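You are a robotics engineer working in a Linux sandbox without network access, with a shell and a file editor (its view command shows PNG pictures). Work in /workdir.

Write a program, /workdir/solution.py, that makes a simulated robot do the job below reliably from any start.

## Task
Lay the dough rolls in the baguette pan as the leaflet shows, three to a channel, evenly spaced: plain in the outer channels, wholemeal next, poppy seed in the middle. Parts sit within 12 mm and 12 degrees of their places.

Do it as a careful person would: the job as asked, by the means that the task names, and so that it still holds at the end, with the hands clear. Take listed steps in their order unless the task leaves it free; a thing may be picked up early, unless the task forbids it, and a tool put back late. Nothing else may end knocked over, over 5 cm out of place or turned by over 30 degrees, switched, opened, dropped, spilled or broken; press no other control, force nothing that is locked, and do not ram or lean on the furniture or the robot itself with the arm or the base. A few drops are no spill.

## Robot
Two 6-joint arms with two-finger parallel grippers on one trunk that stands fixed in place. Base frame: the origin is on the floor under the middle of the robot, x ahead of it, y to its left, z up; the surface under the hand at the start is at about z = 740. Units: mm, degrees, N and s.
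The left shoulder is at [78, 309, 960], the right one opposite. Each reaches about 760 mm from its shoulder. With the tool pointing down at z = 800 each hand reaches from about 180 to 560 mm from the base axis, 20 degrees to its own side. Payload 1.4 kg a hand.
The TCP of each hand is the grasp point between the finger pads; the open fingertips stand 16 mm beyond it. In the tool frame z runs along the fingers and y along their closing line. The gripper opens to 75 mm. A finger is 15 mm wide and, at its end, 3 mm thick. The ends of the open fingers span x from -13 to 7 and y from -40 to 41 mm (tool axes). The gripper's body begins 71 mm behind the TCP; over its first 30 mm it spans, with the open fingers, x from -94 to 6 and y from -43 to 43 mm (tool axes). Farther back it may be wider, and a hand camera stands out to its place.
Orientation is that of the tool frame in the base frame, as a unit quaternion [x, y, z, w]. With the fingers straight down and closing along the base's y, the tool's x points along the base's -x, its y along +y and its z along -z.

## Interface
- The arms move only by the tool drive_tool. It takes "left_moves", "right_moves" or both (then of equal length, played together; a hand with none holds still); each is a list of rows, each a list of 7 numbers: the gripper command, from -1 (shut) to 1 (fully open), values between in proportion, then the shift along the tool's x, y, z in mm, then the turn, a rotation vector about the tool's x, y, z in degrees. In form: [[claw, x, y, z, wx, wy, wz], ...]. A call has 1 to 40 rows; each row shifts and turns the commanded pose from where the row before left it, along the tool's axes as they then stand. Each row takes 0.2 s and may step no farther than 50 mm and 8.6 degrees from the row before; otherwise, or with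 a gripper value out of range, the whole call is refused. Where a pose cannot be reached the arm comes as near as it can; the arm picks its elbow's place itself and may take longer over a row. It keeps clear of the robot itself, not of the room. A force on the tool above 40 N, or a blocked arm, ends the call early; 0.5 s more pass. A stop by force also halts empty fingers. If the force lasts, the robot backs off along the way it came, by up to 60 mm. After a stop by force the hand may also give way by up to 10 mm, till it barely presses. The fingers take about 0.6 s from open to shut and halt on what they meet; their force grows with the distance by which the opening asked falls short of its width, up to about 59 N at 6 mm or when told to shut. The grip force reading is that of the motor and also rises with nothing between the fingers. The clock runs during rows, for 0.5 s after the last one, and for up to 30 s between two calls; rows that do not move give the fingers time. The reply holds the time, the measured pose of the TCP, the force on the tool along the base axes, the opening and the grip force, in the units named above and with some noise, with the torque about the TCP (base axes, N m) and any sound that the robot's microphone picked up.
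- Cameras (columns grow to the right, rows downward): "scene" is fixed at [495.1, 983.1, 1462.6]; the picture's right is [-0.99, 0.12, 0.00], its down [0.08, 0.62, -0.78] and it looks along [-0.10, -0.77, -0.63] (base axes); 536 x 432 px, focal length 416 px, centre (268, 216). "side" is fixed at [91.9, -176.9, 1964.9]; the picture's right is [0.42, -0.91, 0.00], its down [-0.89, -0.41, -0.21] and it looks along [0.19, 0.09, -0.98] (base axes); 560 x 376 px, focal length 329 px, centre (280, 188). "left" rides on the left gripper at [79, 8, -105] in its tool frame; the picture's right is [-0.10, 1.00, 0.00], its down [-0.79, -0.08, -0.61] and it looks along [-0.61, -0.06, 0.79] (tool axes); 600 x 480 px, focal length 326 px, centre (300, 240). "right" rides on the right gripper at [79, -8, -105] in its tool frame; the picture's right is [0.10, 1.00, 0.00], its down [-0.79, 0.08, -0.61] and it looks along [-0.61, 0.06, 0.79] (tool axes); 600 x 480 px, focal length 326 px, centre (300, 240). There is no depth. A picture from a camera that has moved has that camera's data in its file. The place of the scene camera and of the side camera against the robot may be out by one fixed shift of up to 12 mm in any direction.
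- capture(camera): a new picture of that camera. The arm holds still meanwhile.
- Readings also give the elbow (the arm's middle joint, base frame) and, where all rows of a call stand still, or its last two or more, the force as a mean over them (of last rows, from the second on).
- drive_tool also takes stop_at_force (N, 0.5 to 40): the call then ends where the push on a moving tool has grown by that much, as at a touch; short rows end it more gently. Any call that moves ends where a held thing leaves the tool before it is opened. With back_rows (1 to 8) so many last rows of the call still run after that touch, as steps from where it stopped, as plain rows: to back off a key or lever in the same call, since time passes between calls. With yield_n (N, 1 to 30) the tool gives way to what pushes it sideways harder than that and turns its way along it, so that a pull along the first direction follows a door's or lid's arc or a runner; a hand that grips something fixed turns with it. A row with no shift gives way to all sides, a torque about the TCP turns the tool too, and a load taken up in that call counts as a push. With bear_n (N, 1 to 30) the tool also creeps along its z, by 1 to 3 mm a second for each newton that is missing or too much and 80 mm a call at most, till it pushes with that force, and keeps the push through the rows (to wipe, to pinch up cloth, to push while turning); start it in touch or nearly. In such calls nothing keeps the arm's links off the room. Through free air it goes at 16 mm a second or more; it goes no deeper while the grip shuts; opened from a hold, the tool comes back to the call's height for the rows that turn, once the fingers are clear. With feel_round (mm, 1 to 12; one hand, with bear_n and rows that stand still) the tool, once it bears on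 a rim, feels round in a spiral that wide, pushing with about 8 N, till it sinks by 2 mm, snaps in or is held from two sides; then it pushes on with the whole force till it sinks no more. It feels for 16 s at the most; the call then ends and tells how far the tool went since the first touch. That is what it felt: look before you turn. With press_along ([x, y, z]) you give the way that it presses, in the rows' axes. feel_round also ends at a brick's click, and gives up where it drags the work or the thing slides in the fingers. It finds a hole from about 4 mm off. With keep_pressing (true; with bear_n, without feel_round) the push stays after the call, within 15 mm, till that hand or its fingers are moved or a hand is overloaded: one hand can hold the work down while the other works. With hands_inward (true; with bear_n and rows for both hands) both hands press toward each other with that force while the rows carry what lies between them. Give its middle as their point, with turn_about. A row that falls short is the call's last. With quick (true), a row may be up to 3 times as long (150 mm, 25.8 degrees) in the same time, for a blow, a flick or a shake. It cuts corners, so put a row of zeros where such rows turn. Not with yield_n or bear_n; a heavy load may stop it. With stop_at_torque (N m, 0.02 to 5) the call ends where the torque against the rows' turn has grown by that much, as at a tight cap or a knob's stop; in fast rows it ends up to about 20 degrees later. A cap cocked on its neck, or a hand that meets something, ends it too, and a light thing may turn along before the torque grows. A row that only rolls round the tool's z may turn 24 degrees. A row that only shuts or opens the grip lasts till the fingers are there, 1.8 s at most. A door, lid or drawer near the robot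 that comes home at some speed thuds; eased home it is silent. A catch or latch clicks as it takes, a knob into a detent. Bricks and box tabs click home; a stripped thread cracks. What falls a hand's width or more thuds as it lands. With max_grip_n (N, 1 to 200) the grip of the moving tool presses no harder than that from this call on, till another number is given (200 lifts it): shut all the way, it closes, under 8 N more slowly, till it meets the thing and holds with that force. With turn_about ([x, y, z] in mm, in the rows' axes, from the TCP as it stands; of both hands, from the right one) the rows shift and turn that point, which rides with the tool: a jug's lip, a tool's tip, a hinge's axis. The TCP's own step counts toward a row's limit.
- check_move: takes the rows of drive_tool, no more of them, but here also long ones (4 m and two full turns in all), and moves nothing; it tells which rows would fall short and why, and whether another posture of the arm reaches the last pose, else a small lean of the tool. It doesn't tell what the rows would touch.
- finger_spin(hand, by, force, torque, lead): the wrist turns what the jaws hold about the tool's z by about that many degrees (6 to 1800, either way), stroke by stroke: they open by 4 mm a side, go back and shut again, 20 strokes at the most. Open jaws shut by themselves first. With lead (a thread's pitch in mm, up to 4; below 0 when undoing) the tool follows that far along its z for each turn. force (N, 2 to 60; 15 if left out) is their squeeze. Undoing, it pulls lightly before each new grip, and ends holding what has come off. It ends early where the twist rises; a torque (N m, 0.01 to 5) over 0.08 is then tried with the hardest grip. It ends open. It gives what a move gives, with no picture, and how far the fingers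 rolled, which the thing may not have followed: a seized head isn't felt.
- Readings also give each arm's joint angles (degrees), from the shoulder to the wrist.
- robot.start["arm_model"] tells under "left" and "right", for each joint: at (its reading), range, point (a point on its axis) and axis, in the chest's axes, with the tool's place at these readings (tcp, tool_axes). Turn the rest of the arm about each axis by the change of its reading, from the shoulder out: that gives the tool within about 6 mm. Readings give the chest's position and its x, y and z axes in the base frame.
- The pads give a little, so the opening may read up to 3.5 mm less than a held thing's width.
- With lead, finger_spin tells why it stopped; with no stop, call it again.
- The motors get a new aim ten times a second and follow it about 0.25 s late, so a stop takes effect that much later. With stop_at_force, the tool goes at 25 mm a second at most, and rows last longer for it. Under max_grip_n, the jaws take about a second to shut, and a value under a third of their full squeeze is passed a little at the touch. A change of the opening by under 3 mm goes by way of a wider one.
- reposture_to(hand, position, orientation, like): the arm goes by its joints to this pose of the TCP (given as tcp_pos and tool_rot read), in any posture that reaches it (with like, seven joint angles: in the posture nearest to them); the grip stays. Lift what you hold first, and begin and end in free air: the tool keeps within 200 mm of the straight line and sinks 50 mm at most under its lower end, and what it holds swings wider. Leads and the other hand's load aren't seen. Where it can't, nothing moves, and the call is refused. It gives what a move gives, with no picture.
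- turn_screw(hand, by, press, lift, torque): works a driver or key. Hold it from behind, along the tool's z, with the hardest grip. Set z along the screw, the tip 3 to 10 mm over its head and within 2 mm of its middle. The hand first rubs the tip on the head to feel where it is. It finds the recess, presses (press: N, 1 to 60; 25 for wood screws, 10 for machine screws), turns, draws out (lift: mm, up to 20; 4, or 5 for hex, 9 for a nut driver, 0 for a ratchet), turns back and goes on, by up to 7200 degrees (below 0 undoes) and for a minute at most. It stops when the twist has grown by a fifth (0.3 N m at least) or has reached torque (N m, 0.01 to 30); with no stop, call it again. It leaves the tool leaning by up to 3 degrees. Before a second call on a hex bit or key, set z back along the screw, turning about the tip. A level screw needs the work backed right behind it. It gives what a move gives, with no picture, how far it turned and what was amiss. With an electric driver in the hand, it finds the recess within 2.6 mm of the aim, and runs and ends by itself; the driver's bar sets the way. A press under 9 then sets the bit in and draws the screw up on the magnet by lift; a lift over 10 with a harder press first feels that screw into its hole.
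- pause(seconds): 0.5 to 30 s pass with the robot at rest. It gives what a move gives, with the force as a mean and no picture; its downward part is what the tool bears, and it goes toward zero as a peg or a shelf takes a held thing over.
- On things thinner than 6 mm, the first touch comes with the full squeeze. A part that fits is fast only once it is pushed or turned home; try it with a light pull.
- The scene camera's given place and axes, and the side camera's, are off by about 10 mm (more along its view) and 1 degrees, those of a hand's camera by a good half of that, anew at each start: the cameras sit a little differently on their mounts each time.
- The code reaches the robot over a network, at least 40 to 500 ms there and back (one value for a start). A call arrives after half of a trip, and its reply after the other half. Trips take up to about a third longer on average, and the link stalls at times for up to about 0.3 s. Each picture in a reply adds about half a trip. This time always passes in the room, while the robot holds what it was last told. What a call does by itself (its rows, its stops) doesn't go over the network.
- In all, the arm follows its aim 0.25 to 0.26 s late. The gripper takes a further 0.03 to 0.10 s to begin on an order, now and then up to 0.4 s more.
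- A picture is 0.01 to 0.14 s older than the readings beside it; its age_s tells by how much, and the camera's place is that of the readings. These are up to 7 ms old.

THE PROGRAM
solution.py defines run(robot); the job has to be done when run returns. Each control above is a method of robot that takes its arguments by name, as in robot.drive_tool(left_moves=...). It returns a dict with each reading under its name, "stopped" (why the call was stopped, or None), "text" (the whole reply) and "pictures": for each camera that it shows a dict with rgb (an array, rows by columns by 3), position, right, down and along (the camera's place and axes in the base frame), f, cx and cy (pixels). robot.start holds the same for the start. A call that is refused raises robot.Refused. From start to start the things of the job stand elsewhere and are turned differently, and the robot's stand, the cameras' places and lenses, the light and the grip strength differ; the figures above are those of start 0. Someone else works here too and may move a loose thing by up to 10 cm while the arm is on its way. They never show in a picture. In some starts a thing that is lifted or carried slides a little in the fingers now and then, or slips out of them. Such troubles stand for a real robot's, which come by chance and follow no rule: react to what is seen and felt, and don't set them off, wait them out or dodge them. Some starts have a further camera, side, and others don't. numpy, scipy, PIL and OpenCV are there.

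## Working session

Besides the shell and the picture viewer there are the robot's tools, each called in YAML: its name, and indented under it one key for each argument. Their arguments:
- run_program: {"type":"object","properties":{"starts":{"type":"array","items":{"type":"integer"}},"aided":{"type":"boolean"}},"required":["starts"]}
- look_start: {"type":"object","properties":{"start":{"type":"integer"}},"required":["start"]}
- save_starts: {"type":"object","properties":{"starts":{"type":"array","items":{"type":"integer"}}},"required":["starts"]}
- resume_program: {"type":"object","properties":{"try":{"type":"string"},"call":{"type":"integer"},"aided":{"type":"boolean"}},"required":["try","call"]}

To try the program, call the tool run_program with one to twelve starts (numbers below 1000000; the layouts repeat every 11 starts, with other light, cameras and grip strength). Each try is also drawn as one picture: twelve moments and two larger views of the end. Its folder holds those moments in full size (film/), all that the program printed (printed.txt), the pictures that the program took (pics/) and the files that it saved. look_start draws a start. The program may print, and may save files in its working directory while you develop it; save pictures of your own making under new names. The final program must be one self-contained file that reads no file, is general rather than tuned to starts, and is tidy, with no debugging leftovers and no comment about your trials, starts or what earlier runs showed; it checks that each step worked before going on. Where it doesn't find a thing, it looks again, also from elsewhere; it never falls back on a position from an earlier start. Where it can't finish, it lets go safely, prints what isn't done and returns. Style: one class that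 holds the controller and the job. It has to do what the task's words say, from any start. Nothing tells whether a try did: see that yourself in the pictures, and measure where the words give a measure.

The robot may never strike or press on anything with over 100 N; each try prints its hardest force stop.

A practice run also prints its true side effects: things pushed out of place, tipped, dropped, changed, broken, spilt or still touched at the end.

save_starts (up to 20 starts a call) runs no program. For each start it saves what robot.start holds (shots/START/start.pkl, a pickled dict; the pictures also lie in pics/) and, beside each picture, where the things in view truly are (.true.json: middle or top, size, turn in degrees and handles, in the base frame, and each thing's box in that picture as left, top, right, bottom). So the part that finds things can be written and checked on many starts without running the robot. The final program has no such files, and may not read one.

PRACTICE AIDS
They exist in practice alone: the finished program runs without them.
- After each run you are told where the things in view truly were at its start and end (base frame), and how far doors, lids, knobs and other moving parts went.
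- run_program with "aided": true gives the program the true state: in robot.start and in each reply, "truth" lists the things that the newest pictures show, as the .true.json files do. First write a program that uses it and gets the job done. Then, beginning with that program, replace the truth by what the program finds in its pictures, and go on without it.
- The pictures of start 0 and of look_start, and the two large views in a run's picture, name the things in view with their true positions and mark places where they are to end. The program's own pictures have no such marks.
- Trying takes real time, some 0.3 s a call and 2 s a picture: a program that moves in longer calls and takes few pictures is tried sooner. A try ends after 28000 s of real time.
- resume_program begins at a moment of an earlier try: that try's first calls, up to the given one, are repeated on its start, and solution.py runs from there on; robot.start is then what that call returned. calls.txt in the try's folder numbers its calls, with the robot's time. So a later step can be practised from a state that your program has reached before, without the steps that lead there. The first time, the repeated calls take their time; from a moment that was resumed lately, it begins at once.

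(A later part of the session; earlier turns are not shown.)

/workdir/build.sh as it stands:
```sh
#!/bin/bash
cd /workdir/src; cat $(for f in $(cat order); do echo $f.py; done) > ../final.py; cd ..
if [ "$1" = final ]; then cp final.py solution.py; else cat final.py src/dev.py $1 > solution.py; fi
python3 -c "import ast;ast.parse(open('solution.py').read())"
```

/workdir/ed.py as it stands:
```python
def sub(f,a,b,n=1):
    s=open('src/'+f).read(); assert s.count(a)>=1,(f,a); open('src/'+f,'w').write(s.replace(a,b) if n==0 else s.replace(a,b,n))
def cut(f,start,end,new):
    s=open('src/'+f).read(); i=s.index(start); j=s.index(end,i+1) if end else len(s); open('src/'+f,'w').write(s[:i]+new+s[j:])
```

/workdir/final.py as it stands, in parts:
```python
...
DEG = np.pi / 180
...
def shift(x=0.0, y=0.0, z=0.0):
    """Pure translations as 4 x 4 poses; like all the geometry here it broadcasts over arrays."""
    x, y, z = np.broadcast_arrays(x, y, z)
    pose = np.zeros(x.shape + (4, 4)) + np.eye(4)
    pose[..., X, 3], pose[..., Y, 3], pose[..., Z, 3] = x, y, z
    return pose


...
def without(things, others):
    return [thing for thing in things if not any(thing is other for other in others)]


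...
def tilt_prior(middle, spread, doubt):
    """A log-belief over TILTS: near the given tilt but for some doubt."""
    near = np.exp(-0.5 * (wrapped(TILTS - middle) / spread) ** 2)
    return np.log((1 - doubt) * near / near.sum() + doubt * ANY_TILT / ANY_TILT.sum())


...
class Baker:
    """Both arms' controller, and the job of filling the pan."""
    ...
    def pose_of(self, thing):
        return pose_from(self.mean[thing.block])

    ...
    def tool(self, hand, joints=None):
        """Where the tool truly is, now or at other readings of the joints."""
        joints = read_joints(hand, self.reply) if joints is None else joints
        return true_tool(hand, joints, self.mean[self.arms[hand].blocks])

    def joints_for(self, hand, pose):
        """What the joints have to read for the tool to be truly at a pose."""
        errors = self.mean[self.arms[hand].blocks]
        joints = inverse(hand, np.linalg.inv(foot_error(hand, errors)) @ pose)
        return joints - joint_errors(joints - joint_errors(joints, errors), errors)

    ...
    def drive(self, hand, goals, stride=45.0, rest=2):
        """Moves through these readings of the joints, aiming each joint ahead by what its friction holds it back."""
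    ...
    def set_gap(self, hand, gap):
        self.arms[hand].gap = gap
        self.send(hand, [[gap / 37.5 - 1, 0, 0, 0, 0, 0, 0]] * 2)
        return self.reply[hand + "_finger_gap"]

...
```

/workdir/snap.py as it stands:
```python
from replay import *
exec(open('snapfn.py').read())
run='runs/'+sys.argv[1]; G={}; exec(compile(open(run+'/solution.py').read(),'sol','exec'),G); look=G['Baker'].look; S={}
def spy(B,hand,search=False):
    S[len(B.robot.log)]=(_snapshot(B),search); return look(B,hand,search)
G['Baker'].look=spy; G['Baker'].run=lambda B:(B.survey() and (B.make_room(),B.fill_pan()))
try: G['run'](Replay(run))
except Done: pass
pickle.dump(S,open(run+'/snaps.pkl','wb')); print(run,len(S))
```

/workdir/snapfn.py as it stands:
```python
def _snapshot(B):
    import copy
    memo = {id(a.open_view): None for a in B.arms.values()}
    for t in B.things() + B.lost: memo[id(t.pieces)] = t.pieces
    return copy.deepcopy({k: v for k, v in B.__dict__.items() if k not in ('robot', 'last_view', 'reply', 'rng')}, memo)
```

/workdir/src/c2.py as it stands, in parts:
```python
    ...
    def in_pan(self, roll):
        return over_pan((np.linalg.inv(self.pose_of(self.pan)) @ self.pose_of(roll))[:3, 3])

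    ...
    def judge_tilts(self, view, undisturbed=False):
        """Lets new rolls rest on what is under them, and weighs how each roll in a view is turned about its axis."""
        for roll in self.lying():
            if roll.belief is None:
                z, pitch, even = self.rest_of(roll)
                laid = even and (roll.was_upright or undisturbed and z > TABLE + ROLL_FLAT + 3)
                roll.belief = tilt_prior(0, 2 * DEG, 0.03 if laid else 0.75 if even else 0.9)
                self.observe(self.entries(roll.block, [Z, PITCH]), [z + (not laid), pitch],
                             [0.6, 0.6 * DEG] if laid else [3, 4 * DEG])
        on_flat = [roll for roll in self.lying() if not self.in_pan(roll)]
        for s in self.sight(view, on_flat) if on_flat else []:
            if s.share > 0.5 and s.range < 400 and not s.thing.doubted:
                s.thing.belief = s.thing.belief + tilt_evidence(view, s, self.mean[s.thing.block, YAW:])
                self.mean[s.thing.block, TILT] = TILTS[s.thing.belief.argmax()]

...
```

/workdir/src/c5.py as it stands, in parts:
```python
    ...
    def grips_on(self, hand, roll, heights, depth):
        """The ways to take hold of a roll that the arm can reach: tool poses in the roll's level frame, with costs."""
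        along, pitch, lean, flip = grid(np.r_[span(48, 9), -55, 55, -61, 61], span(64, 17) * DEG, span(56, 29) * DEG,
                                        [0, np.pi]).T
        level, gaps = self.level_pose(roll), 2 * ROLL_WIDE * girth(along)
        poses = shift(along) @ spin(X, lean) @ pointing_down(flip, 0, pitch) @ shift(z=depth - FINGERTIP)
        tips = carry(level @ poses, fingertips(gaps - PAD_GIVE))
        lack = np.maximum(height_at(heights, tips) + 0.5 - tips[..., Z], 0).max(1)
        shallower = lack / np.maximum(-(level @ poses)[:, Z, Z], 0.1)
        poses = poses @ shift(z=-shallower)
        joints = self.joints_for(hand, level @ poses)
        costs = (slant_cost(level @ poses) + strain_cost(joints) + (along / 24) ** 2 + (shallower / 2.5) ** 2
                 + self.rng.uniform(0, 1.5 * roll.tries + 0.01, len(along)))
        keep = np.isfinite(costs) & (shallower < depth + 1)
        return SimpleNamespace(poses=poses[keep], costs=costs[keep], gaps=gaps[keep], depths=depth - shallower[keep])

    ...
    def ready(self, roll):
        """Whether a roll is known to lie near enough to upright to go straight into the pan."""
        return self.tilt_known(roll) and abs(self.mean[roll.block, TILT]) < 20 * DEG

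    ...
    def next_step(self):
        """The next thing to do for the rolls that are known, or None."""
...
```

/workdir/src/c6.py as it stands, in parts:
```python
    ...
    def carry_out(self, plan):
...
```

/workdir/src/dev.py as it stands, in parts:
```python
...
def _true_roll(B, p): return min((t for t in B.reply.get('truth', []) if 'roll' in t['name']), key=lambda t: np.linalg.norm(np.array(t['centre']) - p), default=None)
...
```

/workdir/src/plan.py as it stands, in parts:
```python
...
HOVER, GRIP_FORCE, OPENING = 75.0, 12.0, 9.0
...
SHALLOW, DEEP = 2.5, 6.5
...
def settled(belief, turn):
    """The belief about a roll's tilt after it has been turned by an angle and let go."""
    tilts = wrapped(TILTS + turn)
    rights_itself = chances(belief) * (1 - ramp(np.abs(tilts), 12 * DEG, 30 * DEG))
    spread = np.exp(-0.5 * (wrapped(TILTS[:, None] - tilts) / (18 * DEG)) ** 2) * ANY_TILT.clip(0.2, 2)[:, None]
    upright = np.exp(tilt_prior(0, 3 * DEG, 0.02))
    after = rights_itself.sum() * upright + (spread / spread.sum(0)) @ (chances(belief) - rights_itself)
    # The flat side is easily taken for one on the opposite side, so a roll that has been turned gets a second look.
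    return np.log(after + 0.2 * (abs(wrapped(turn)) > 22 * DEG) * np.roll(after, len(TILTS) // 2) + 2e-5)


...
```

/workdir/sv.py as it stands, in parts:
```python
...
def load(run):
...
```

```bash
cd /workdir && for p in 9 13 12; do grep -A12 -e "-> $p try" runs/029_start26/trace.txt | grep -v "gap 0" | cut -c1-230 | sed 's/\[fi[^]]*\]//; s/  */ /g' | sed -n '1p;4,11p'; done; grep -A12 -e "-> 5 try" runs/029_start23/trace.txt | cut -c1-230 | sed 's/\[fi[^]]*\]//; s/  */ /g' | sed -n '1p;4,12p'
```

```text
 576.6 c315 p83 PLAN left wh[400. 475. 765.] y94 p-0 t4(1.00) |err[-1.6 0.6 -0.1] y0 T1 -> 9 try1 cost0.7 s-0 lean0 pitch-0 depth2.5 gap55 (0s)
 588.6 c321 p85 ease True miss[0.6 0.1 1.4] [401. 474.7 780.1] lean-0 pitch-0 F[ 0. -0.1 2.5]
 591.2 c322 p85 pick True gap 33.1
 593.4 c324 p86 look l n15 wh[398. 472. 837.] y94 p-0 t4(1.00) |err[-1.1 -1.2 1.1] y-0 T0
 598.6 c327 p87 look l n15 wh[296. 236. 796.] y90 p-0 t1(1.00) |err[-1.1 -2.6 -0.4] y0 T8
 602.1 c329 p87 ease True miss[-0.4 0.9 0.6] [299.1 237.5 773.4] lean-5 pitch1 F[0.6 0. 1.9]
 602.1 c329 p87 seat0 T9 at [301.0, 238.0, 762.0] tool [299.1 237.5 773.4] F[0.6 0. 1.9]
 606.6 c330 p87 pressed T14 at [302.0, 237.0, 761.0] tool [300.3 236.5 769.6] F[-3.2 1.5 5. ]
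 607.8 c331 p87 seat1 T14 at [302.0, 237.0, 761.0] tool [299.8 236.5 770.1] F[-0.5 0.8 -2.6]
 798.0 c429 p115 PLAN right pl[ 271. -380. 765.] y90 p0 t-0(1.00) |err[ 0.2 -0.1 0.1] y-0 T1 -> 13 try0 cost3.0 s0 lean8 pitch-0 depth2.5 gap55 (0s)
 809.7 c436 p117 ease True miss[-1.5 -0.5 -1.1] [ 267.8 -380.5 777.7] lean8 pitch0 F[-0.6 -0.5 2.3]
 812.2 c437 p117 pick True gap 33.6
 814.2 c439 p118 look r n15 pl[ 259. -381. 842.] y90 p-0 t0(1.00) |err[-0.2 0.1 0.1] y0 T2
 822.1 c442 p119 look r n15 pl[ 226. -150. 799.] y-90 p0 t-0(1.00) |err[-2.8 -0.4 -0.1] y-0 T6
 827.3 c445 p119 ease True miss[-0.7 -1.7 -0.1] [ 223.6 -146.9 772.6] lean8 pitch1 F[-2.3 -3.5 1.6]
 827.3 c445 p119 seat0 T6 at [223.0, -146.0, 762.0] tool [ 223.6 -146.9 772.6] F[-2.3 -3.5 1.6]
 832.9 c446 p119 pressed T7 at [223.0, -147.0, 762.0] tool [ 223.4 -147. 771.6] F[-2.6 -0.8 7.3]
 834.2 c447 p119 seat1 T8 at [223.0, -147.0, 762.0] tool [ 223.3 -147.8 772.9] F[-0.7 -0.4 -0.6]
 767.3 c410 p110 PLAN left pl[198. 506. 766.] y103 p-0 t0(0.95) |err[-3.2 0.3 0.4] y-0 T1 -> 12 try0 cost1.0 s-0 lean8 pitch-0 depth2.5 gap55 (0s)
 776.1 c416 p112 ease True miss[ 0.7 -1. 0.8] [200.3 505.7 779.9] lean8 pitch-0 F[ 1.1 -0.9 2.2]
 778.8 c417 p112 pick True gap 32.0
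 780.8 c419 p113 look l n15 pl[207. 512. 838.] y103 p-1 t0(0.95) |err[-2.4 -0.4 1. ] y0 T0
 786.1 c422 p114 look l n15 pl[224. 239. 795.] y90 p-0 t1(0.95) |err[-1.7 -0.9 -0.5] y-0 T4
 789.5 c424 p114 ease True miss[-0.5 1.4 -0.3] [223.8 234.3 773.3] lean8 pitch0 F[ 1. -0.2 3.3]
 789.5 c424 p114 seat0 T4 at [224.0, 237.0, 761.0] tool [223.8 234.3 773.3] F[ 1. -0.2 3.3]
 793.7 c425 p114 pressed T9 at [223.0, 236.0, 761.0] tool [223.7 233.4 770.9] F[-2.1 1.9 7.2]
 794.9 c426 p114 seat1 T9 at [223.0, 236.0, 761.0] tool [223.2 233.7 771.6] F[-0.5 -0.1 -1.5]
 326.1 c159 p44 PLAN left wh[569. 538. 765.] y84 p0 t-0(0.99) |err[-0.2 0.6 0. ] y0 T1 -> 5 try0 cost4.0 s-4 lean-4 pitch-16 depth2.5 gap55 (0s)
 344.5 c168 p46 ease True miss[ 2.5 1.5 -1. ] [570.1 535.6 777.3] lean-4 pitch-16 F[-8.3 -3.8 0.2]
 347.1 c169 p46 gap 0 -> 33.4
 347.1 c169 p46 pick True gap 33.4
 350.5 c171 p47 look l n15 wh[561. 519. 838.] y85 p0 t1(0.99) |err[ 0.8 -1.1 1.6] y-0 T6
 358.4 c174 p48 look l n15 wh[513. 98. 800.] y-90 p-0 t0(0.99) |err[ 0.8 -2.6 0.8] y-0 T6
 362.1 c176 p48 ease True miss[0.8 1.2 1.1] [508.3 87.4 772.7] lean-5 pitch-16 F[-4.4 2.4 -0.3]
 362.1 c176 p48 seat0 T9 at [507.0, 87.0, 765.0] tool [508.3 87.4 772.7] F[-4.4 2.4 -0.3]
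 369.3 c177 p48 pressed T9 at [507.0, 87.0, 764.0] tool [508.6 88.5 771.9] F[-7.2 3.2 3. ]
 370.5 c178 p48 seat1 T9 at [507.0, 87.0, 764.0] tool [507.9 87.9 771.9] F[-6. 3.3 2.6]
```

```bash
cd /workdir && cat > e31.py <<'EOF'
from ed import *
sub('c2.py','tilt_prior(0, 2 * DEG, 0.03 if','tilt_prior(0, DEG, 0.03 if')
sub('plan.py','upright = np.exp(tilt_prior(0, 3 * DEG, 0.02))','upright = np.exp(tilt_prior(0, DEG, 0.02))')
sub('c5.py','(shallower < depth + 1)','(shallower < depth + 2)')
EOF
python3 e31.py; cat > exp14.py <<'EOF'

VAR = {}; OUT = []
VARIANTS = [dict(n='V1', depth=0.0, press=0, wig=0, force=12, first=5), dict(n='V2', depth=0.0, press=3, wig=0.7, force=12, first=5),
            dict(n='V3', depth=0.0, press=7, wig=1, force=26, first=5), dict(n='V4', depth=-1.4, press=5, wig=1, force=12, first=5)]
def _note(B, hand, tag):
    t = _true_roll(B, B.tool(hand)[:3, 3]); pan = [p for p in B.robot.start['truth'] if 'pan' in p['name']][0]['centre']; tool = B.tool(hand)
    VAR[tag] = dict(T=t['tilt'], x=(t['centre'][0] - pan[0] + 39) % 78 - 39, z=t['centre'][2] - 761, tx=(tool[X, 3] - pan[0] + 39) % 78 - 39, tz=tool[Z, 3], lean=np.arcsin(tool[Z, Y]) / DEG, pitch=np.arcsin(tool[Z, X]) / DEG, gap=B.reply[hand + '_finger_gap'], F=B.reply[hand + '_force'])
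def _seat(B, hand, pose):
    _note(B, hand, 'down')
    if VAR['press']:
        x, y, _ = B.pose_of(B.pan)[:3, :1] * np.array([0, 3.5, -3.5, 2.5, -2.5, 0]) * VAR['wig']
        B.drive(hand, B.joints_for(hand, shift(x, y, -VAR['press']) @ pose), 4.01)
    _note(B, hand, 'pressed')
    if VAR['first']:
        B.set_gap(hand, B.reply[hand + '_finger_gap'] + VAR['first'])
    _note(B, hand, 'opened')
_let_go = Baker.let_go
def _let(B, hand):
    global OPENING
    OPENING = 9.0 - VAR['first'] * ('opened' in VAR); _let_go(B, hand); OPENING = 9.0
    t = min((t for t in B.robot.truth if 'roll' in t['name']), key=lambda t: np.linalg.norm(np.array(t['centre']) - B.tool(hand)[:3, 3] + [0, 0, 90]))
    VAR['end'] = t['tilt']
Baker.seat = _seat; Baker.let_go = _let
def _fill(B):
    global SHALLOW, GRIP_FORCE
    k = int(B.robot.start['left_tcp_pos'][0] * 10)
    for i in range(24):
        for r in B.rolls:
            if B.in_pan(r) or B.mean[r.block, X] > 670 or not B.ready(r): r.tries = 99; r.looks = 99
        VAR.clear(); VAR.update(VARIANTS[(i + k) % len(VARIANTS)]); SHALLOW, GRIP_FORCE = VAR['depth'], float(VAR['force'])
        step = B.next_step()
        if not step: break
        if step.hand and step.place:
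            B.carry_out(step); OUT.append(dict(VAR, place=step.place.number, s=step.grip[X, 3], lost=bool(without([step.roll], B.rolls)))); _pickle.dump(OUT, open('exp.pkl', 'wb'))
        else: step.roll.tries = step.roll.looks = 99
Baker.fill_pan = _fill
EOF
./build.sh exp14.py; cat > x14.py <<'EOF'
import pickle,glob,sys,numpy as np
np.set_printoptions(precision=1,suppress=True,linewidth=200)
O=[o for a in sys.argv[1:] for f in sorted(glob.glob(f'runs/{a}*/exp.pkl')) for o in pickle.load(open(f,'rb'))]
for n in sorted({o['n'] for o in O}):
    A=[o for o in O if o['n']==n]; G=[o for o in A if 'opened' in o and 'end' in o]
    print(n,len(A),'done',len(G),'end',sorted(o['end'] for o in G),'mean %.1f'%np.mean([o['end'] for o in G]))
    for tag in ('down','pressed','opened'):
        print('   ',tag,' '.join(f"{k} {np.mean([o[tag][k] for o in G]):.1f}±{np.std([o[tag][k] for o in G]):.1f}" for k in ('T','x','z','tx','tz','gap')))
    for o in G:
        if o['end']>=9: print('      ',o['place'],'s%.0f'%o['s'],'lean%.0f pitch%.0f'%(o['down']['lean'],o['down']['pitch']),' | '.join('T%d x%.0f z%.0f tx%.1f tz%.1f g%.1f'%tuple(o[t][k] for k in ('T','x','z','tx','tz','gap')) for t in ('down','pressed','opened')),'end',o['end'])
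EOF
```

```text
(no output)
```

run_program:
  starts: [0,2,4,5,8]
  aided: true

```text
start 0: the program ran to its end; ended at 526 s after 274 calls; force stops 0; side effects: none; picture: runs/030_start0/film.png
truly, at the start (base frame, mm): five channel baguette pan middle [380.0, -5.0, 757.0], turned -90.0 degrees; plain dough roll middle [238.0, 413.0, 767.0], turned -86.0 degrees; poppy seed dough roll middle [296.0, 414.0, 767.0], turned -88.0 degrees; wholemeal dough roll middle [354.0, 422.0, 767.0], turned -86.0 degrees; plain dough roll middle [413.0, 427.0, 767.0], turned -86.0 degrees; wholemeal dough roll middle [727.0, 319.0, 756.0], turned 67.0 degrees; wholemeal dough roll middle [494.0, 397.0, 767.0], turned 72.0 degrees; plain dough roll middle [588.0, 433.0, 767.0], turned -88.0 degrees; poppy seed dough roll middle [664.0, 514.0, 767.0], turned -65.0 degrees; wholemeal dough roll middle [220.0, -440.0, 767.0], turned 84.0 degrees; plain dough roll middle [284.0, -427.0, 767.0], turned -92.0 degrees; plain dough roll middle [343.0, -427.0, 767.0], turned -95.0 degrees; poppy seed dough roll middle [401.0, -435.0, 767.0], turned -96.0 degrees; wholemeal dough roll middle [460.0, -433.0, 767.0], turned -94.0 degrees; plain dough roll middle [518.0, -442.0, 767.0], turned -92.0 degrees; wholemeal dough roll middle [654.0, -407.0, 767.0], turned -51.0 degrees
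truly, at the end (base frame, mm): five channel baguette pan middle [380.0, -5.0, 757.0], turned -90.0 degrees; plain dough roll middle [223.0, 189.0, 761.0], turned -91.0 degrees; poppy seed dough roll middle [380.0, 190.0, 761.0], turned -90.0 degrees; wholemeal dough roll middle [457.0, 187.0, 761.0], turned -92.0 degrees; plain dough roll middle [535.0, 186.0, 761.0], turned -91.0 degrees; wholemeal dough roll middle [727.0, 319.0, 756.0], turned 67.0 degrees; wholemeal dough roll middle [457.0, -4.0, 761.0], turned -91.0 degrees; plain dough roll middle [587.0, 432.0, 767.0], turned -90.0 degrees; poppy seed dough roll middle [664.0, 514.0, 767.0], turned -65.0 degrees; wholemeal dough roll middle [304.0, -194.0, 761.0], turned 88.0 degrees; plain dough roll middle [223.0, -197.0, 761.0], turned -91.0 degrees; plain dough roll middle [538.0, -4.0, 761.0], turned 87.0 degrees; poppy seed dough roll middle [379.0, -196.0, 761.0], turned -92.0 degrees; wholemeal dough roll middle [457.0, -196.0, 761.0], turned -92.0 degrees; plain dough roll middle [535.0, -196.0, 761.0], turned -91.0 degrees; wholemeal dough roll middle [654.0, -407.0, 767.0], turned -51.0 degrees
Not done: no roll lies right in channel 3 at 0 mm, channel 4 at 190 mm, channel 4 at 0 mm, channel 5 at 0 mm

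start 2: the program ran to its end; ended at 541 s after 284 calls; force stops 0; side effects: none; picture: runs/030_start2/film.png
truly, at the start (base frame, mm): five channel baguette pan middle [380.0, 45.0, 757.0], turned -90.0 degrees; plain dough roll middle [234.0, 525.0, 767.0], turned -89.0 degrees; poppy seed dough roll middle [309.0, 513.0, 767.0], turned -95.0 degrees; wholemeal dough roll middle [368.0, 515.0, 767.0], turned -92.0 degrees; plain dough roll middle [427.0, 514.0, 767.0], turned -92.0 degrees; wholemeal dough roll middle [484.0, 502.0, 767.0], turned -94.0 degrees; wholemeal dough roll middle [543.0, 503.0, 767.0], turned -95.0 degrees; plain dough roll middle [665.0, 553.0, 767.0], turned -93.0 degrees; poppy seed dough roll middle [739.0, 366.0, 756.0], turned -150.0 degrees; wholemeal dough roll middle [209.0, -421.0, 767.0], turned -90.0 degrees; plain dough roll middle [268.0, -419.0, 767.0], turned -90.0 degrees; plain dough roll middle [327.0, -417.0, 767.0], turned -93.0 degrees; poppy seed dough roll middle [385.0, -422.0, 767.0], turned -93.0 degrees; wholemeal dough roll middle [444.0, -418.0, 767.0], turned -92.0 degrees; plain dough roll middle [502.0, -424.0, 767.0], turned -90.0 degrees; wholemeal dough roll middle [627.0, -463.0, 767.0], turned 117.0 degrees
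truly, at the end (base frame, mm): five channel baguette pan middle [380.0, 45.0, 757.0], turned -90.0 degrees; plain dough roll middle [535.0, 50.0, 761.0], turned -91.0 degrees; poppy seed dough roll middle [379.0, 234.0, 761.0], turned -91.0 degrees; wholemeal dough roll middle [301.0, 235.0, 761.0], turned -91.0 degrees; plain dough roll middle [535.0, 234.0, 761.0], turned -92.0 degrees; wholemeal dough roll middle [459.0, 45.0, 761.0], turned 89.0 degrees; wholemeal dough roll middle [457.0, 234.0, 761.0], turned -92.0 degrees; plain dough roll middle [665.0, 553.0, 767.0], turned -93.0 degrees; poppy seed dough roll middle [739.0, 366.0, 756.0], turned -150.0 degrees; wholemeal dough roll middle [301.0, -146.0, 761.0], turned -90.0 degrees; plain dough roll middle [225.0, 44.0, 761.0], turned 89.0 degrees; plain dough roll middle [535.0, -150.0, 761.0], turned -92.0 degrees; poppy seed dough roll middle [379.0, -145.0, 761.0], turned -90.0 degrees; wholemeal dough roll middle [456.0, -148.0, 761.0], turned -92.0 degrees; plain dough roll middle [225.0, -145.0, 761.0], turned 89.0 degrees; wholemeal dough roll middle [627.0, -463.0, 767.0], turned 117.0 degrees
Not done: no roll lies right in channel 3 at 0 mm, channel 4 at 0 mm, channel 5 at 190 mm

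start 4: the program ran to its end; ended at 474 s after 276 calls; force stops 0; side effects: none; picture: runs/030_start4/film.png
truly, at the start (base frame, mm): five channel baguette pan middle [380.0, 45.0, 757.0], turned -90.0 degrees; plain dough roll middle [201.0, 506.0, 767.0], turned -77.0 degrees; poppy seed dough roll middle [284.0, 472.0, 767.0], turned -90.0 degrees; wholemeal dough roll middle [342.0, 478.0, 767.0], turned -88.0 degrees; plain dough roll middle [401.0, 482.0, 767.0], turned -88.0 degrees; wholemeal dough roll middle [459.0, 474.0, 767.0], turned -89.0 degrees; wholemeal dough roll middle [518.0, 480.0, 767.0], turned -90.0 degrees; plain dough roll middle [576.0, 481.0, 767.0], turned -90.0 degrees; poppy seed dough roll middle [706.0, 468.0, 761.0], turned -156.0 degrees; wholemeal dough roll middle [213.0, -381.0, 767.0], turned -91.0 degrees; plain dough roll middle [271.0, -380.0, 767.0], turned -90.0 degrees; plain dough roll middle [330.0, -378.0, 767.0], turned -94.0 degrees; poppy seed dough roll middle [388.0, -385.0, 767.0], turned -94.0 degrees; wholemeal dough roll middle [676.0, -319.0, 755.0], turned 89.0 degrees; plain dough roll middle [506.0, -388.0, 767.0], turned -91.0 degrees; wholemeal dough roll middle [564.0, -392.0, 767.0], turned -92.0 degrees
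truly, at the end (base frame, mm): five channel baguette pan middle [380.0, 45.0, 757.0], turned -90.0 degrees; plain dough roll middle [201.0, 506.0, 767.0], turned -77.0 degrees; poppy seed dough roll middle [379.0, 236.0, 761.0], turned -92.0 degrees; wholemeal dough roll middle [301.0, 237.0, 761.0], turned -91.0 degrees; plain dough roll middle [222.0, 236.0, 761.0], turned -93.0 degrees; wholemeal dough roll middle [459.0, 45.0, 761.0], turned 88.0 degrees; wholemeal dough roll middle [457.0, 239.0, 761.0], turned -91.0 degrees; plain dough roll middle [535.0, 234.0, 761.0], turned -92.0 degrees; poppy seed dough roll middle [706.0, 468.0, 761.0], turned -156.0 degrees; wholemeal dough roll middle [300.0, -147.0, 761.0], turned -95.0 degrees; plain dough roll middle [225.0, -148.0, 761.0], turned 90.0 degrees; plain dough roll middle [537.0, 41.0, 761.0], turned 90.0 degrees; poppy seed dough roll middle [403.0, -398.0, 767.0], turned -98.0 degrees; wholemeal dough roll middle [676.0, -319.0, 755.0], turned 89.0 degrees; plain dough roll middle [535.0, -148.0, 761.0], turned -93.0 degrees; wholemeal dough roll middle [460.0, -150.0, 761.0], turned 88.0 degrees
Not done: no roll lies right in channel 3 at -190 mm, channel 3 at 0 mm, channel 4 at 0 mm, channel 5 at 0 mm

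start 5: the program ran to its end; ended at 412 s after 229 calls; force stops 0; side effects: none; picture: runs/030_start5/film.png
truly, at the start (base frame, mm): five channel baguette pan middle [380.0, -5.0, 757.0], turned -90.0 degrees; plain dough roll middle [221.0, 425.0, 767.0], turned -85.0 degrees; poppy seed dough roll middle [275.0, 399.0, 767.0], turned 94.0 degrees; wholemeal dough roll middle [338.0, 435.0, 767.0], turned -85.0 degrees; plain dough roll middle [396.0, 441.0, 767.0], turned -85.0 degrees; wholemeal dough roll middle [487.0, 404.0, 767.0], turned 91.0 degrees; wholemeal dough roll middle [742.0, 440.0, 756.0], turned 97.0 degrees; plain dough roll middle [572.0, 448.0, 767.0], turned -87.0 degrees; poppy seed dough roll middle [651.0, 507.0, 767.0], turned 88.0 degrees; wholemeal dough roll middle [192.0, -441.0, 767.0], turned 107.0 degrees; plain dough roll middle [274.0, -432.0, 767.0], turned -90.0 degrees; plain dough roll middle [333.0, -430.0, 767.0], turned -93.0 degrees; poppy seed dough roll middle [391.0, -435.0, 767.0], turned -93.0 degrees; wholemeal dough roll middle [450.0, -431.0, 767.0], turned -91.0 degrees; plain dough roll middle [508.0, -437.0, 767.0], turned -90.0 degrees; wholemeal dough roll middle [636.0, -415.0, 767.0], turned 117.0 degrees
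truly, at the end (base frame, mm): five channel baguette pan middle [380.0, -5.0, 757.0], turned -90.0 degrees; plain dough roll middle [223.0, -4.0, 761.0], turned -90.0 degrees; poppy seed dough roll middle [382.0, 184.0, 761.0], turned 88.0 degrees; wholemeal dough roll middle [457.0, 184.0, 761.0], turned -91.0 degrees; plain dough roll middle [223.0, 186.0, 761.0], turned -91.0 degrees; wholemeal dough roll middle [487.0, 404.0, 767.0], turned 91.0 degrees; wholemeal dough roll middle [742.0, 440.0, 756.0], turned 97.0 degrees; plain dough roll middle [538.0, 186.0, 761.0], turned 89.0 degrees; poppy seed dough roll middle [651.0, 507.0, 767.0], turned 88.0 degrees; wholemeal dough roll middle [192.0, -441.0, 767.0], turned 107.0 degrees; plain dough roll middle [222.0, -195.0, 761.0], turned -93.0 degrees; plain dough roll middle [538.0, -3.0, 761.0], turned 86.0 degrees; poppy seed dough roll middle [379.0, -195.0, 761.0], turned -91.0 degrees; wholemeal dough roll middle [457.0, -195.0, 761.0], turned -92.0 degrees; plain dough roll middle [535.0, -193.0, 761.0], turned -92.0 degrees; wholemeal dough roll middle [636.0, -415.0, 767.0], turned 117.0 degrees
Not done: no roll lies right in channel 2 at 0 mm, channel 3 at 0 mm, channel 4 at 190 mm, channel 4 at -190 mm, channel 4 at 0 mm

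start 8: the program ran to its end; ended at 380 s after 216 calls; force stops 0; side effects: none; picture: runs/030_start8/film.png
truly, at the start (base frame, mm): five channel baguette pan middle [430.0, 95.0, 757.0], turned -90.0 degrees; plain dough roll middle [261.0, 525.0, 767.0], turned 79.0 degrees; poppy seed dough roll middle [339.0, 500.0, 767.0], turned -88.0 degrees; wholemeal dough roll middle [397.0, 538.0, 767.0], turned -91.0 degrees; plain dough roll middle [459.0, 524.0, 767.0], turned -91.0 degrees; wholemeal dough roll middle [514.0, 528.0, 767.0], turned -92.0 degrees; wholemeal dough roll middle [763.0, 471.0, 756.0], turned 106.0 degrees; plain dough roll middle [631.0, 529.0, 767.0], turned -92.0 degrees; poppy seed dough roll middle [689.0, 525.0, 767.0], turned -92.0 degrees; wholemeal dough roll middle [275.0, -364.0, 767.0], turned -92.0 degrees; plain dough roll middle [334.0, -363.0, 767.0], turned -91.0 degrees; plain dough roll middle [393.0, -362.0, 767.0], turned -95.0 degrees; poppy seed dough roll middle [702.0, -423.0, 767.0], turned -75.0 degrees; wholemeal dough roll middle [509.0, -415.0, 767.0], turned 90.0 degrees; plain dough roll middle [568.0, -375.0, 767.0], turned -92.0 degrees; wholemeal dough roll middle [618.0, -446.0, 767.0], turned 91.0 degrees
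truly, at the end (base frame, mm): five channel baguette pan middle [430.0, 95.0, 757.0], turned -90.0 degrees; plain dough roll middle [261.0, 525.0, 767.0], turned 79.0 degrees; poppy seed dough roll middle [429.0, 285.0, 761.0], turned -91.0 degrees; wholemeal dough roll middle [507.0, 283.0, 761.0], turned -91.0 degrees; plain dough roll middle [273.0, 286.0, 761.0], turned -91.0 degrees; wholemeal dough roll middle [509.0, 97.0, 761.0], turned 89.0 degrees; wholemeal dough roll middle [763.0, 471.0, 756.0], turned 106.0 degrees; plain dough roll middle [585.0, 280.0, 761.0], turned -91.0 degrees; poppy seed dough roll middle [689.0, 525.0, 767.0], turned -92.0 degrees; wholemeal dough roll middle [507.0, -98.0, 761.0], turned -91.0 degrees; plain dough roll middle [275.0, -97.0, 761.0], turned 88.0 degrees; plain dough roll middle [587.0, 93.0, 761.0], turned 91.0 degrees; poppy seed dough roll middle [702.0, -423.0, 767.0], turned -75.0 degrees; wholemeal dough roll middle [509.0, -415.0, 767.0], turned 90.0 degrees; plain dough roll middle [584.0, -96.0, 761.0], turned -93.0 degrees; wholemeal dough roll middle [618.0, -446.0, 767.0], turned 91.0 degrees
Not done: no roll lies right in channel 3 at -190 mm, channel 3 at 0 mm, channel 4 at 190 mm, channel 4 at -190 mm, channel 4 at 0 mm, channel 5 at 0 mm
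```

```bash
cd /workdir; python3 x14.py 030; grep -h -B1 -A3 "pick False\|SOUND\|STOP" runs/030*/trace.txt | cut -c1-150 | sed 's/\[fi[^]]*\]//; s/  */ /g' | head -24
```

```text
V1 14 done 14 end [2, 2, 3, 3, 3, 3, 4, 4, 5, 6, 6, 7, 8, 9] mean 4.6
    down T 2.0±1.4 x -0.1±0.8 z 1.4±1.5 tx -0.3±2.0 tz 773.5±1.1 gap 32.9±0.7
    pressed T 2.0±1.4 x -0.1±0.8 z 1.4±1.5 tx -0.3±2.0 tz 773.5±1.1 gap 32.9±0.7
    opened T 4.1±2.2 x -0.1±1.1 z 0.1±0.3 tx 0.1±1.3 tz 774.0±0.8 gap 37.7±0.7
       13 s0 lean12 pitch1 T4 x1 z1 tx4.6 tz773.3 g34.0 | T4 x1 z1 tx4.6 tz773.3 g34.0 | T6 x1 z0 tx2.8 tz773.4 g39.0 end 9
V2 14 done 14 end [2, 2, 2, 2, 2, 3, 3, 4, 4, 5, 5, 5, 5, 16] mean 4.3
    down T 2.9±3.8 x 0.0±0.9 z 0.8±0.9 tx -0.2±1.7 tz 775.2±1.4 gap 32.3±0.8
    pressed T 3.3±3.7 x -0.4±1.1 z 0.2±0.4 tx -0.4±1.8 tz 774.4±1.4 gap 32.3±0.8
    opened T 4.3±3.5 x -0.4±1.0 z 0.0±0.0 tx -0.2±1.6 tz 774.1±1.4 gap 37.2±0.8
       6 s2 lean-0 pitch9 T16 x0 z0 tx1.0 tz775.7 g31.3 | T16 x0 z0 tx0.9 tz775.7 g31.3 | T16 x0 z0 tx1.4 tz776.1 g36.3 end 16
V3 14 done 12 end [2, 2, 2, 3, 3, 3, 5, 5, 5, 6, 7, 8] mean 4.2
    down T 1.6±1.0 x -0.2±0.9 z 0.8±0.6 tx 0.1±1.2 tz 774.5±1.9 gap 32.3±0.5
    pressed T 2.0±1.0 x -0.3±0.7 z 0.3±0.5 tx 0.2±1.2 tz 773.8±1.5 gap 32.3±0.5
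    opened T 3.9±1.8 x -0.4±1.0 z 0.1±0.3 tx 0.8±0.9 tz 774.2±2.7 gap 37.2±0.6
V4 14 done 13 end [2, 2, 2, 2, 3, 3, 3, 3, 4, 4, 4, 4, 5] mean 3.2
    down T 1.9±1.1 x -0.4±0.9 z 0.8±0.4 tx 0.6±1.1 tz 775.6±1.4 gap 32.4±0.9
    pressed T 2.7±1.4 x -0.4±0.9 z 0.0±0.0 tx 0.8±1.4 tz 775.0±1.5 gap 32.4±0.9
    opened T 3.2±0.9 x -0.3±1.1 z 0.0±0.0 tx 0.8±0.9 tz 774.1±1.6 gap 37.4±0.8
 83.6 c36 p14 pick True gap 32.8
 STOP call 37 stopped in row 7 (left hand): the held thing left the tool; the commanded pose is now the measured one 
 88.2 c39 p14 forget pl[ 2. 0. 12.] y0 p-8 t-177(0.99) |err[-236. -413. -753.6] y86 T1
 89.8 c40 p14 gap 75 -> 74.9
 89.8 c41 p15 look l n14 pl[589. 434. 765.] y90 p1 t0(0.41) |err[ 1.8 1.9 -0.2] y-0 T1
--
 112.3 c53 p20 look r n14 wh[ 444. -417. 765.] y89 p0 t-0(0.99) |err[ 0.2 0.7 -0.1] y1 T1
 112.3 c53 p20 pick False gap 54.8
 112.3 c53 p20 PLAN right pl[ 327. -417. 765.] y87 p0 t0(1.00) |err[-0. 0.4 0.1] y0 T1 -> 1 try0 cost1.2 s-2 lean0 pitch8 depth-1.4 gap55 (0s)
 116.0 c55 p21 look r n14 pl[ 327. -417. 765.] y87 p0 t-0(1.00) |err[-0.1 0.3 0.1] y0 T1
 119.0 c57 p22 look r n14 pl[ 327. -416. 765.] y87 p0 t0(1.00) |err[-0. 0.5 0.1] y0 T1
--
 326.7 c184 p49 pick True gap 32.4
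 STOP call 185 stopped in row 7 (right hand): the held thing left the tool; the commanded pose is now the measured one 
 330.9 c187 p49 forget po[13. 0. 20.] y0 p-8 t-180(1.00) |err[-365.9 -236. -739.3] y-89 T3
 332.2 c188 p49 gap 75 -> 74.6
 332.2 c189 p50 look r n15 po[ 402. -398. 766.] y82 p-1 t-0(0.37) |err[-0.5 -0.3 0.6] y-0 T1
```

```bash
cd /workdir && python3 - <<'EOF'
import pickle,glob,numpy as np
for f in sorted(glob.glob('runs/030*/exp.pkl')):
    O=pickle.load(open(f,'rb'))
    print(f[5:15],' '.join(f"{o['n']}:{o['down']['gap']:.1f}/s{o['s']:.0f}/T{o['down']['T']}" if 'down' in o else o['n']+':--' for o in O))
EOF
grep -l "T16" runs/030*/trace.txt; grep -h -B9 -m1 "T16" runs/030*/trace.txt | cut -c1-200 | sed 's/\[fi[^]]*\]//; s/  */ /g'
```

```text
030_start0 V3:-- V4:32.8/s-0/T2 V1:32.6/s0/T3 V2:31.1/s2/T1 V3:32.4/s-0/T2 V4:32.7/s0/T1 V1:34.2/s-0/T0 V2:31.3/s2/T16 V3:32.3/s0/T1 V4:31.8/s-24/T0 V1:32.3/s14/T0 V2:32.7/s-2/T2
030_start2 V2:32.8/s-0/T1 V3:-- V4:32.5/s-2/T2 V1:32.6/s14/T1 V2:33.2/s-2/T1 V3:32.7/s-2/T1 V4:32.8/s-0/T4 V1:33.0/s-0/T3 V2:32.1/s-14/T3 V3:32.8/s-0/T1 V4:30.0/s-38/T1 V1:34.0/s0/T4 V2:32.7/s0/T3
030_start4 V1:33.6/s-2/T3 V2:32.8/s-2/T1 V3:31.7/s16/T4 V4:32.6/s-0/T3 V1:33.0/s2/T1 V2:32.6/s-0/T3 V3:32.6/s-0/T1 V4:-- V1:32.7/s-0/T3 V2:30.3/s-26/T0 V3:31.7/s-0/T1 V4:33.6/s0/T2
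030_start5 V3:33.2/s0/T2 V4:32.6/s0/T1 V1:31.5/s2/T0 V2:32.6/s-0/T4 V3:32.6/s0/T0 V4:33.1/s-0/T1 V1:32.6/s0/T3 V2:32.4/s14/T3 V3:32.3/s-2/T2 V4:31.0/s-14/T3
030_start8 V1:33.1/s-31/T3 V2:33.2/s-2/T1 V3:31.4/s32/T1 V4:33.0/s-0/T2 V1:32.3/s-14/T3 V2:32.2/s-14/T1 V3:32.4/s-0/T3 V4:32.8/s-0/T3 V1:32.8/s0/T1
runs/030_start0/trace.txt
 340.2 c168 p46 look l n15 po[296. 415. 765.] y92 p-0 t0(0.99) |err[ 0.4 1.2 -0.1] y-0 T1
 342.7 c170 p47 look l n15 po[296. 415. 765.] y92 p-0 t0(0.99) |err[ 0.5 1.1 -0.1] y-0 T1
 348.0 c173 p47 ease True miss[-0.1 0.9 -0.3] [296.3 418.2 780.7] lean-0 pitch8 F[-1.1 -0.9 -0.9]
 350.6 c174 p47 gap 0 -> 33.4
 350.6 c174 p47 pick True gap 33.4
 352.7 c176 p48 look l n15 po[298. 425. 835.] y92 p-0 t0(0.99) |err[ 0.6 0.7 -1. ] y1 T1
 358.0 c179 p49 look l n15 po[375. 196. 793.] y91 p-1 t1(0.99) |err[ 0.9 0.3 -2.1] y1 T2
 365.4 c183 p49 ease True miss[ 0.5 2.1 -0.1] [381. 191.5 775.7] lean-0 pitch9 F[1.3 2.2 5.2]
 371.6 c185 p49 gap 36 -> 36.3
 372.9 c186 p49 back T16 at [380.0, 190.0, 761.0] tool [382. 191.7 777.4] F[ 0.5 0.1 -2.6]
```

```bash
cd /workdir && cat > gp.py <<'EOF'
import pickle,glob,numpy as np,sys
for f in sorted(glob.glob(f'runs/{sys.argv[1]}*/log.pkl')):
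    L=pickle.load(open(f,'rb')); seq=[]; out=[]
    for n,k,r in L:
        if n!='drive_tool' or 'left_tcp_pos' not in r: continue
        h='left' if 'left_moves' in k else 'right'; g=r[h+'_finger_gap']
        if k[h+'_moves'][-1][0]==-1 and 25<g<36:
            T=[t for t in r.get('truth',[]) if 'roll' in t['name']]; t=min(T,key=lambda t:np.linalg.norm(np.array(t['centre'])-r[h+'_tcp_pos'])) if T else None
            seq.append((g,t['tilt'] if t else -1))
        elif seq:
            if max(s[0] for s in seq)-min(s[0] for s in seq)>float(sys.argv[2]) or seq[0][0]<32: out.append(' '.join(f'{g:.1f}/{t}' for g,t in seq))
            seq=[]
    print(f[5:16]); print('\n'.join(out))
EOF
python3 gp.py 030 0.7
```

```text
030_start0/
31.1/0 31.1/1 31.1/2 31.1/1 31.1/1 31.1/1 31.1/1 31.1/1 31.0/3 31.0/3
33.4/1 33.4/1 33.4/1 33.4/2 33.4/2 31.3/16 31.3/16 31.3/16 31.3/16
31.8/1 31.8/1 31.8/3 31.8/3 31.8/1 31.8/0 31.8/1
030_start2/
30.0/1 30.0/1 30.0/2 30.0/2 30.0/1 30.0/1 30.0/2
030_start4/
31.6/1 31.6/1 31.7/5 31.7/4 31.7/5 31.7/4 31.7/4 31.7/4 31.7/4
30.3/0 30.3/0 30.3/1 30.3/1 30.3/1 30.3/0 30.3/0 30.3/0 30.3/0 30.4/2
31.7/0 31.7/1 31.7/1 31.7/1 31.7/1 31.7/1 31.4/2
030_start5/
31.5/0 31.5/1 31.5/1 31.5/1 31.5/1 31.5/0
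31.3/1 31.0/3 31.0/3 31.0/3 31.0/3 31.0/4 31.0/3 31.0/4
030_start8/
31.3/2 31.3/2 31.3/2 31.3/1 31.3/1 31.3/1 31.3/1 31.4/1 31.4/1 31.4/1
```

```bash
cd /workdir && grep -n "699\.\|698\.\|700\.\|74[6-9]\. *-3\|no step\|seek" runs/029_start29/trace.txt | cut -c1-220 | sed 's/\[fi[^]]*\]//; s/  */ /g' | tail -42
```

```text
3: 101.3 c52 p24 seek
5: 122.5 c55 p25 seek
7: 130.3 c58 p26 seek
9: 134.6 c60 p27 seek
11: 145.1 c63 p28 seek
13: 149.0 c65 p29 seek
15: 152.7 c67 p30 seek
17: 162.4 c70 p31 seek
195: 698.1 c336 p96 look r n14 wh[ 429. -361. 836.] y152 p-0 t0(0.95) |err[-1.2 -0.5 0.9] y0 T3
230: 814.1 c390 p109 ease False miss[4.4 1.7 6.6] [700.4 600. 771.3] lean41 pitch4 F[ 7.1 4.7 -1.6]
231: 814.1 c390 p109 back T21 at [699.0, 538.0, 756.0] tool [700.4 600. 771.3] F[ 7.1 4.7 -1.6]
262: 900.5 c434 p120 no step (1s); rolls 14 todo [8, 14]
263: 900.5 c434 p120 seek
265: 907.0 c436 p121 no step (1s); rolls 14 todo [8, 14]
266: 907.0 c436 p121 seek
267: 911.4 c438 p122 look r n15 pl[ 747. -332. 754.] y84 p-0 t0(0.25) |err[0.4 0.1 0.7] y-1 T143
268: 911.4 c438 p122 STUDY pl[ 747. -332. 754.] y84 p-0 t0(0.25) |err[0.4 0.1 0.7] y-1 T143 (1s)
269: 916.9 c440 p123 look r n15 pl[ 749. -330. 752.] y84 p-0 t0(0.47) |err[ 2. 1.8 -0.9] y-1 T143
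271: 916.9 c440 p123 PLAN right pl[ 749. -330. 752.] y84 p-0 t0(0.47) |err[ 2. 1.8 -0.9] y-1 T143 -> board try0 cost34.8 s0 lean40 pitch0 depth0.5 gap54 (1s)
272: 921.7 c442 p124 forget pl[ 748. -332. 752.] y85 p-1 t0(0.47) |err[ 1.4 -0.4 -1.1] y-0 T143
275: 921.7 c442 p124 no step (1s); rolls 15 todo [8, 14]
282: 954.3 c456 p129 no step (1s); rolls 15 todo [8, 14]
```

```bash
cd /workdir && grep -n "po\[ *77[0-9]\|wh\[7[3-7][0-9]\|no step\|seek\|forget\|False" runs/029_start32/trace.txt | cut -c1-220 | sed 's/\[fi[^]]*\]//; s/  */ /g' | tail -42
```

```text
2: 46.6 c26 p12 seek
4: 73.2 c29 p13 seek
6: 78.5 c31 p14 seek
8: 87.5 c34 p15 seek
10: 93.9 c36 p16 seek
13: 107.6 c41 p18 forget po[401. 253. 765.] y173 p12 t-0(0.10) |err[ 18.8 -113.5 -0.1] y83 T1
113: 441.5 c201 p53 STUDY po[ 775. -456. 754.] y119 p1 t-0(0.42) |err[1.2 0.8 0.8] y1 T143 (0s)
114: 449.8 c204 p54 look r n15 po[ 775. -456. 754.] y119 p1 t0(0.48) |err[1.4 0.7 0.6] y1 T143
154: 556.6 c252 p69 forget po[331. 368. 765.] y-90 p0 t0(0.72) |err[-58.5 6. -0.3] y-0 T1
179: 616.6 c277 p77 STUDY wh[770. 442. 753.] y100 p3 t30(0.15) |err[ 3.4 2.6 -1.3] y0 T31 (0s)
210: 714.3 c324 p89 PLAN left wh[771. 440. 754.] y101 p3 t28(0.98) |err[ 3.7 1.1 -0.4] y1 T31 -> tow try0 cost30.9 s-56 lean-56 pitch-1 depth6.5 gap52 (0s)
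211: 719.1 c326 p90 look l n15 wh[771. 440. 754.] y101 p3 t28(1.00) |err[ 3.6 1.1 -0.4] y1 T31
212: 721.7 c328 p91 look l n15 wh[770. 440. 754.] y101 p3 t28(1.00) |err[ 3.5 1.3 -0.3] y1 T31
217: 746.1 c338 p92 forget wh[700. 427. 766.] y103 p1 t-0(0.22) |err[-28.3 -0.8 11.1] y21 T21
219: 746.1 c338 p92 seek
221: 751.3 c340 p93 seek
223: 756.4 c342 p94 seek
225: 761.5 c344 p95 seek
226: 767.0 c346 p96 look l n15 wh[731. 427. 753.] y83 p-0 t0(0.30) |err[ 3.1 -0.6 -1.7] y1 T21
227: 767.0 c346 p96 STUDY wh[731. 427. 753.] y83 p-0 t0(0.30) |err[ 3.1 -0.6 -1.7] y1 T21 (0s)
228: 776.0 c348 p97 look l n15 wh[731. 428. 753.] y83 p1 t28(0.64) |err[ 3.2 -0. -1.5] y1 T21
230: 776.0 c348 p97 PLAN left wh[731. 428. 753.] y83 p1 t28(0.64) |err[ 3.2 -0. -1.5] y1 T21 -> board try1 cost48.2 s48 lean44 pitch-1 depth1.0 gap52 (0s)
231: 780.3 c350 p98 look l n15 wh[731. 428. 753.] y83 p1 t28(0.73) |err[ 3.1 -0. -1.2] y1 T21
232: 782.8 c352 p99 look l n15 wh[731. 428. 753.] y83 p2 t28(0.90) |err[ 3. 0. -1.1] y1 T21
237: 802.0 c361 p100 forget wh[731. 428. 753.] y85 p2 t28(0.90) |err[-9.3 2.8 -1.3] y15 T31
238: 802.0 c361 p100 look l n15 wh[744. 428. 753.] y70 p4 t0(0.57) |err[ 4.5 2.7 -1.1] y-0 T31
239: 802.0 c361 p100 pick False gap 52.7
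299: 992.6 c451 p121 no step (1s); rolls 15 todo [7, 9]
304:1018.9 c459 p124 no step (1s); rolls 15 todo [7, 9]
```

```bash
cd /workdir && sed -n '226,235p;267,276p' runs/029_start29/trace.txt | cut -c1-220 | sed 's/\[fi[^]]*\]//; s/  */ /g'; echo; sed -n '210,217p;230,240p' runs/029_start32/trace.txt | cut -c1-220 | sed 's/\[fi[^]]*\]//; s/  */ /g'; (python3 snap.py 029_start29 & python3 snap.py 029_start32; wait) 2>&1 | tail
```

```text
 793.6 c382 p107 studied from -35 r205 found 1.00 share 1.00 -> 0:0.94 -160:0.03 20:0.03 | err[-2.3 -0.4 0.3] y-0 T1
 793.6 c382 p107 PLAN left po[697. 539. 753.] y86 p2 t28(0.92) |err[-2.3 0.8 -1. ] y-0 T21 -> tow try0 cost44.7 s59 lean40 pitch4 depth2.7 gap41 (1s)
 799.4 c384 p108 look l n14 po[696. 539. 754.] y86 p3 t28(0.93) |err[-2.8 0.7 -0.6] y-0 T21
 802.3 c386 p109 look l n14 po[696. 538. 754.] y86 p2 t28(0.94) |err[-2.8 0.5 -0.6] y-0 T21
 814.1 c390 p109 ease False miss[4.4 1.7 6.6] [700.4 600. 771.3] lean41 pitch4 F[ 7.1 4.7 -1.6]
 814.1 c390 p109 back T21 at [699.0, 538.0, 756.0] tool [700.4 600. 771.3] F[ 7.1 4.7 -1.6]
 817.3 c392 p110 look l n14 po[695. 541. 755.] y84 p3 t28(0.94) |err[-3.6 3.4 0.8] y0 T20
 817.3 c392 p110 pick False gap 42.0
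 817.3 c392 p110 PLAN left pl[233. 545. 766.] y94 p-0 t0(0.94) |err[-2.3 -0.4 0.3] y-0 T1 -> 12 try0 cost1.1 s-0 lean8 pitch-0 depth2.5 gap55 (1s)
 825.3 c394 p111 look l n14 pl[233. 545. 766.] y94 p-0 t0(0.94) |err[-2.4 -0.4 0.3] y-0 T1
 911.4 c438 p122 look r n15 pl[ 747. -332. 754.] y84 p-0 t0(0.25) |err[0.4 0.1 0.7] y-1 T143
 911.4 c438 p122 STUDY pl[ 747. -332. 754.] y84 p-0 t0(0.25) |err[0.4 0.1 0.7] y-1 T143 (1s)
 916.9 c440 p123 look r n15 pl[ 749. -330. 752.] y84 p-0 t0(0.47) |err[ 2. 1.8 -0.9] y-1 T143
 916.9 c440 p123 studied from -52 r229 found 0.69 share 1.00 -> 0:0.48 -120:0.16 60:0.14 | err[ 2. 1.8 -0.9] y-1 T143
 916.9 c440 p123 PLAN right pl[ 749. -330. 752.] y84 p-0 t0(0.47) |err[ 2. 1.8 -0.9] y-1 T143 -> board try0 cost34.8 s0 lean40 pitch0 depth0.5 gap54 (1s)
 921.7 c442 p124 forget pl[ 748. -332. 752.] y85 p-1 t0(0.47) |err[ 1.4 -0.4 -1.1] y-0 T143
 921.7 c442 p124 look r n15 pl[ 754. -334. 746.] y82 p-0 t-152(0.64) |err[ 7.5 -1.8 -7.8] y-3 T143
 921.7 c442 p124 pick False gap 54.1
 921.7 c442 p124 no step (1s); rolls 15 todo [8, 14]
 921.7 c442 p124 inspect

 714.3 c324 p89 PLAN left wh[771. 440. 754.] y101 p3 t28(0.98) |err[ 3.7 1.1 -0.4] y1 T31 -> tow try0 cost30.9 s-56 lean-56 pitch-1 depth6.5 gap52 (0s)
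 719.1 c326 p90 look l n15 wh[771. 440. 754.] y101 p3 t28(1.00) |err[ 3.6 1.1 -0.4] y1 T31
 721.7 c328 p91 look l n15 wh[770. 440. 754.] y101 p3 t28(1.00) |err[ 3.5 1.3 -0.3] y1 T31
 733.9 c332 p91 ease True miss[ 1.2 -1.1 2.8] [779.5 384.2 773.3] lean-56 pitch-1 F[-3.8 -0.6 2.5]
 739.5 c334 p91 gap 0 -> 24.5
 739.5 c334 p91 pick True gap 24.5
 744.1 c336 p91 back T21 at [728.0, 428.0, 756.0] tool [696.8 368.8 779. ] F[ 4.4 1.8 -3.8]
 746.1 c338 p92 forget wh[700. 427. 766.] y103 p1 t-0(0.22) |err[-28.3 -0.8 11.1] y21 T21
 776.0 c348 p97 PLAN left wh[731. 428. 753.] y83 p1 t28(0.64) |err[ 3.2 -0. -1.5] y1 T21 -> board try1 cost48.2 s48 lean44 pitch-1 depth1.0 gap52 (0s)
 780.3 c350 p98 look l n15 wh[731. 428. 753.] y83 p1 t28(0.73) |err[ 3.1 -0. -1.2] y1 T21
 782.8 c352 p99 look l n15 wh[731. 428. 753.] y83 p2 t28(0.90) |err[ 3. 0. -1.1] y1 T21
 793.6 c356 p99 ease True miss[3.7 2. 6.1] [736.3 478.7 774.4] lean45 pitch-1 F[ 6.1 3. -3.2]
 798.4 c358 p99 gap 0 -> 0.0
 799.8 c359 p99 gap 52 -> 52.7
 799.8 c359 p99 back T31 at [740.0, 425.0, 756.0] tool [733.5 480.3 774.7] F[ 3. 1.2 -1.7]
 802.0 c361 p100 forget wh[731. 428. 753.] y85 p2 t28(0.90) |err[-9.3 2.8 -1.3] y15 T31
 802.0 c361 p100 look l n15 wh[744. 428. 753.] y70 p4 t0(0.57) |err[ 4.5 2.7 -1.1] y-0 T31
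 802.0 c361 p100 pick False gap 52.7
 802.0 c361 p100 STUDY wh[338. 365. 765.] y-92 p1 t-0(0.89) |err[ 2. 0.4 -0.2] y0 T1 (1s)
runs/029_start32 112
runs/029_start29 105
```

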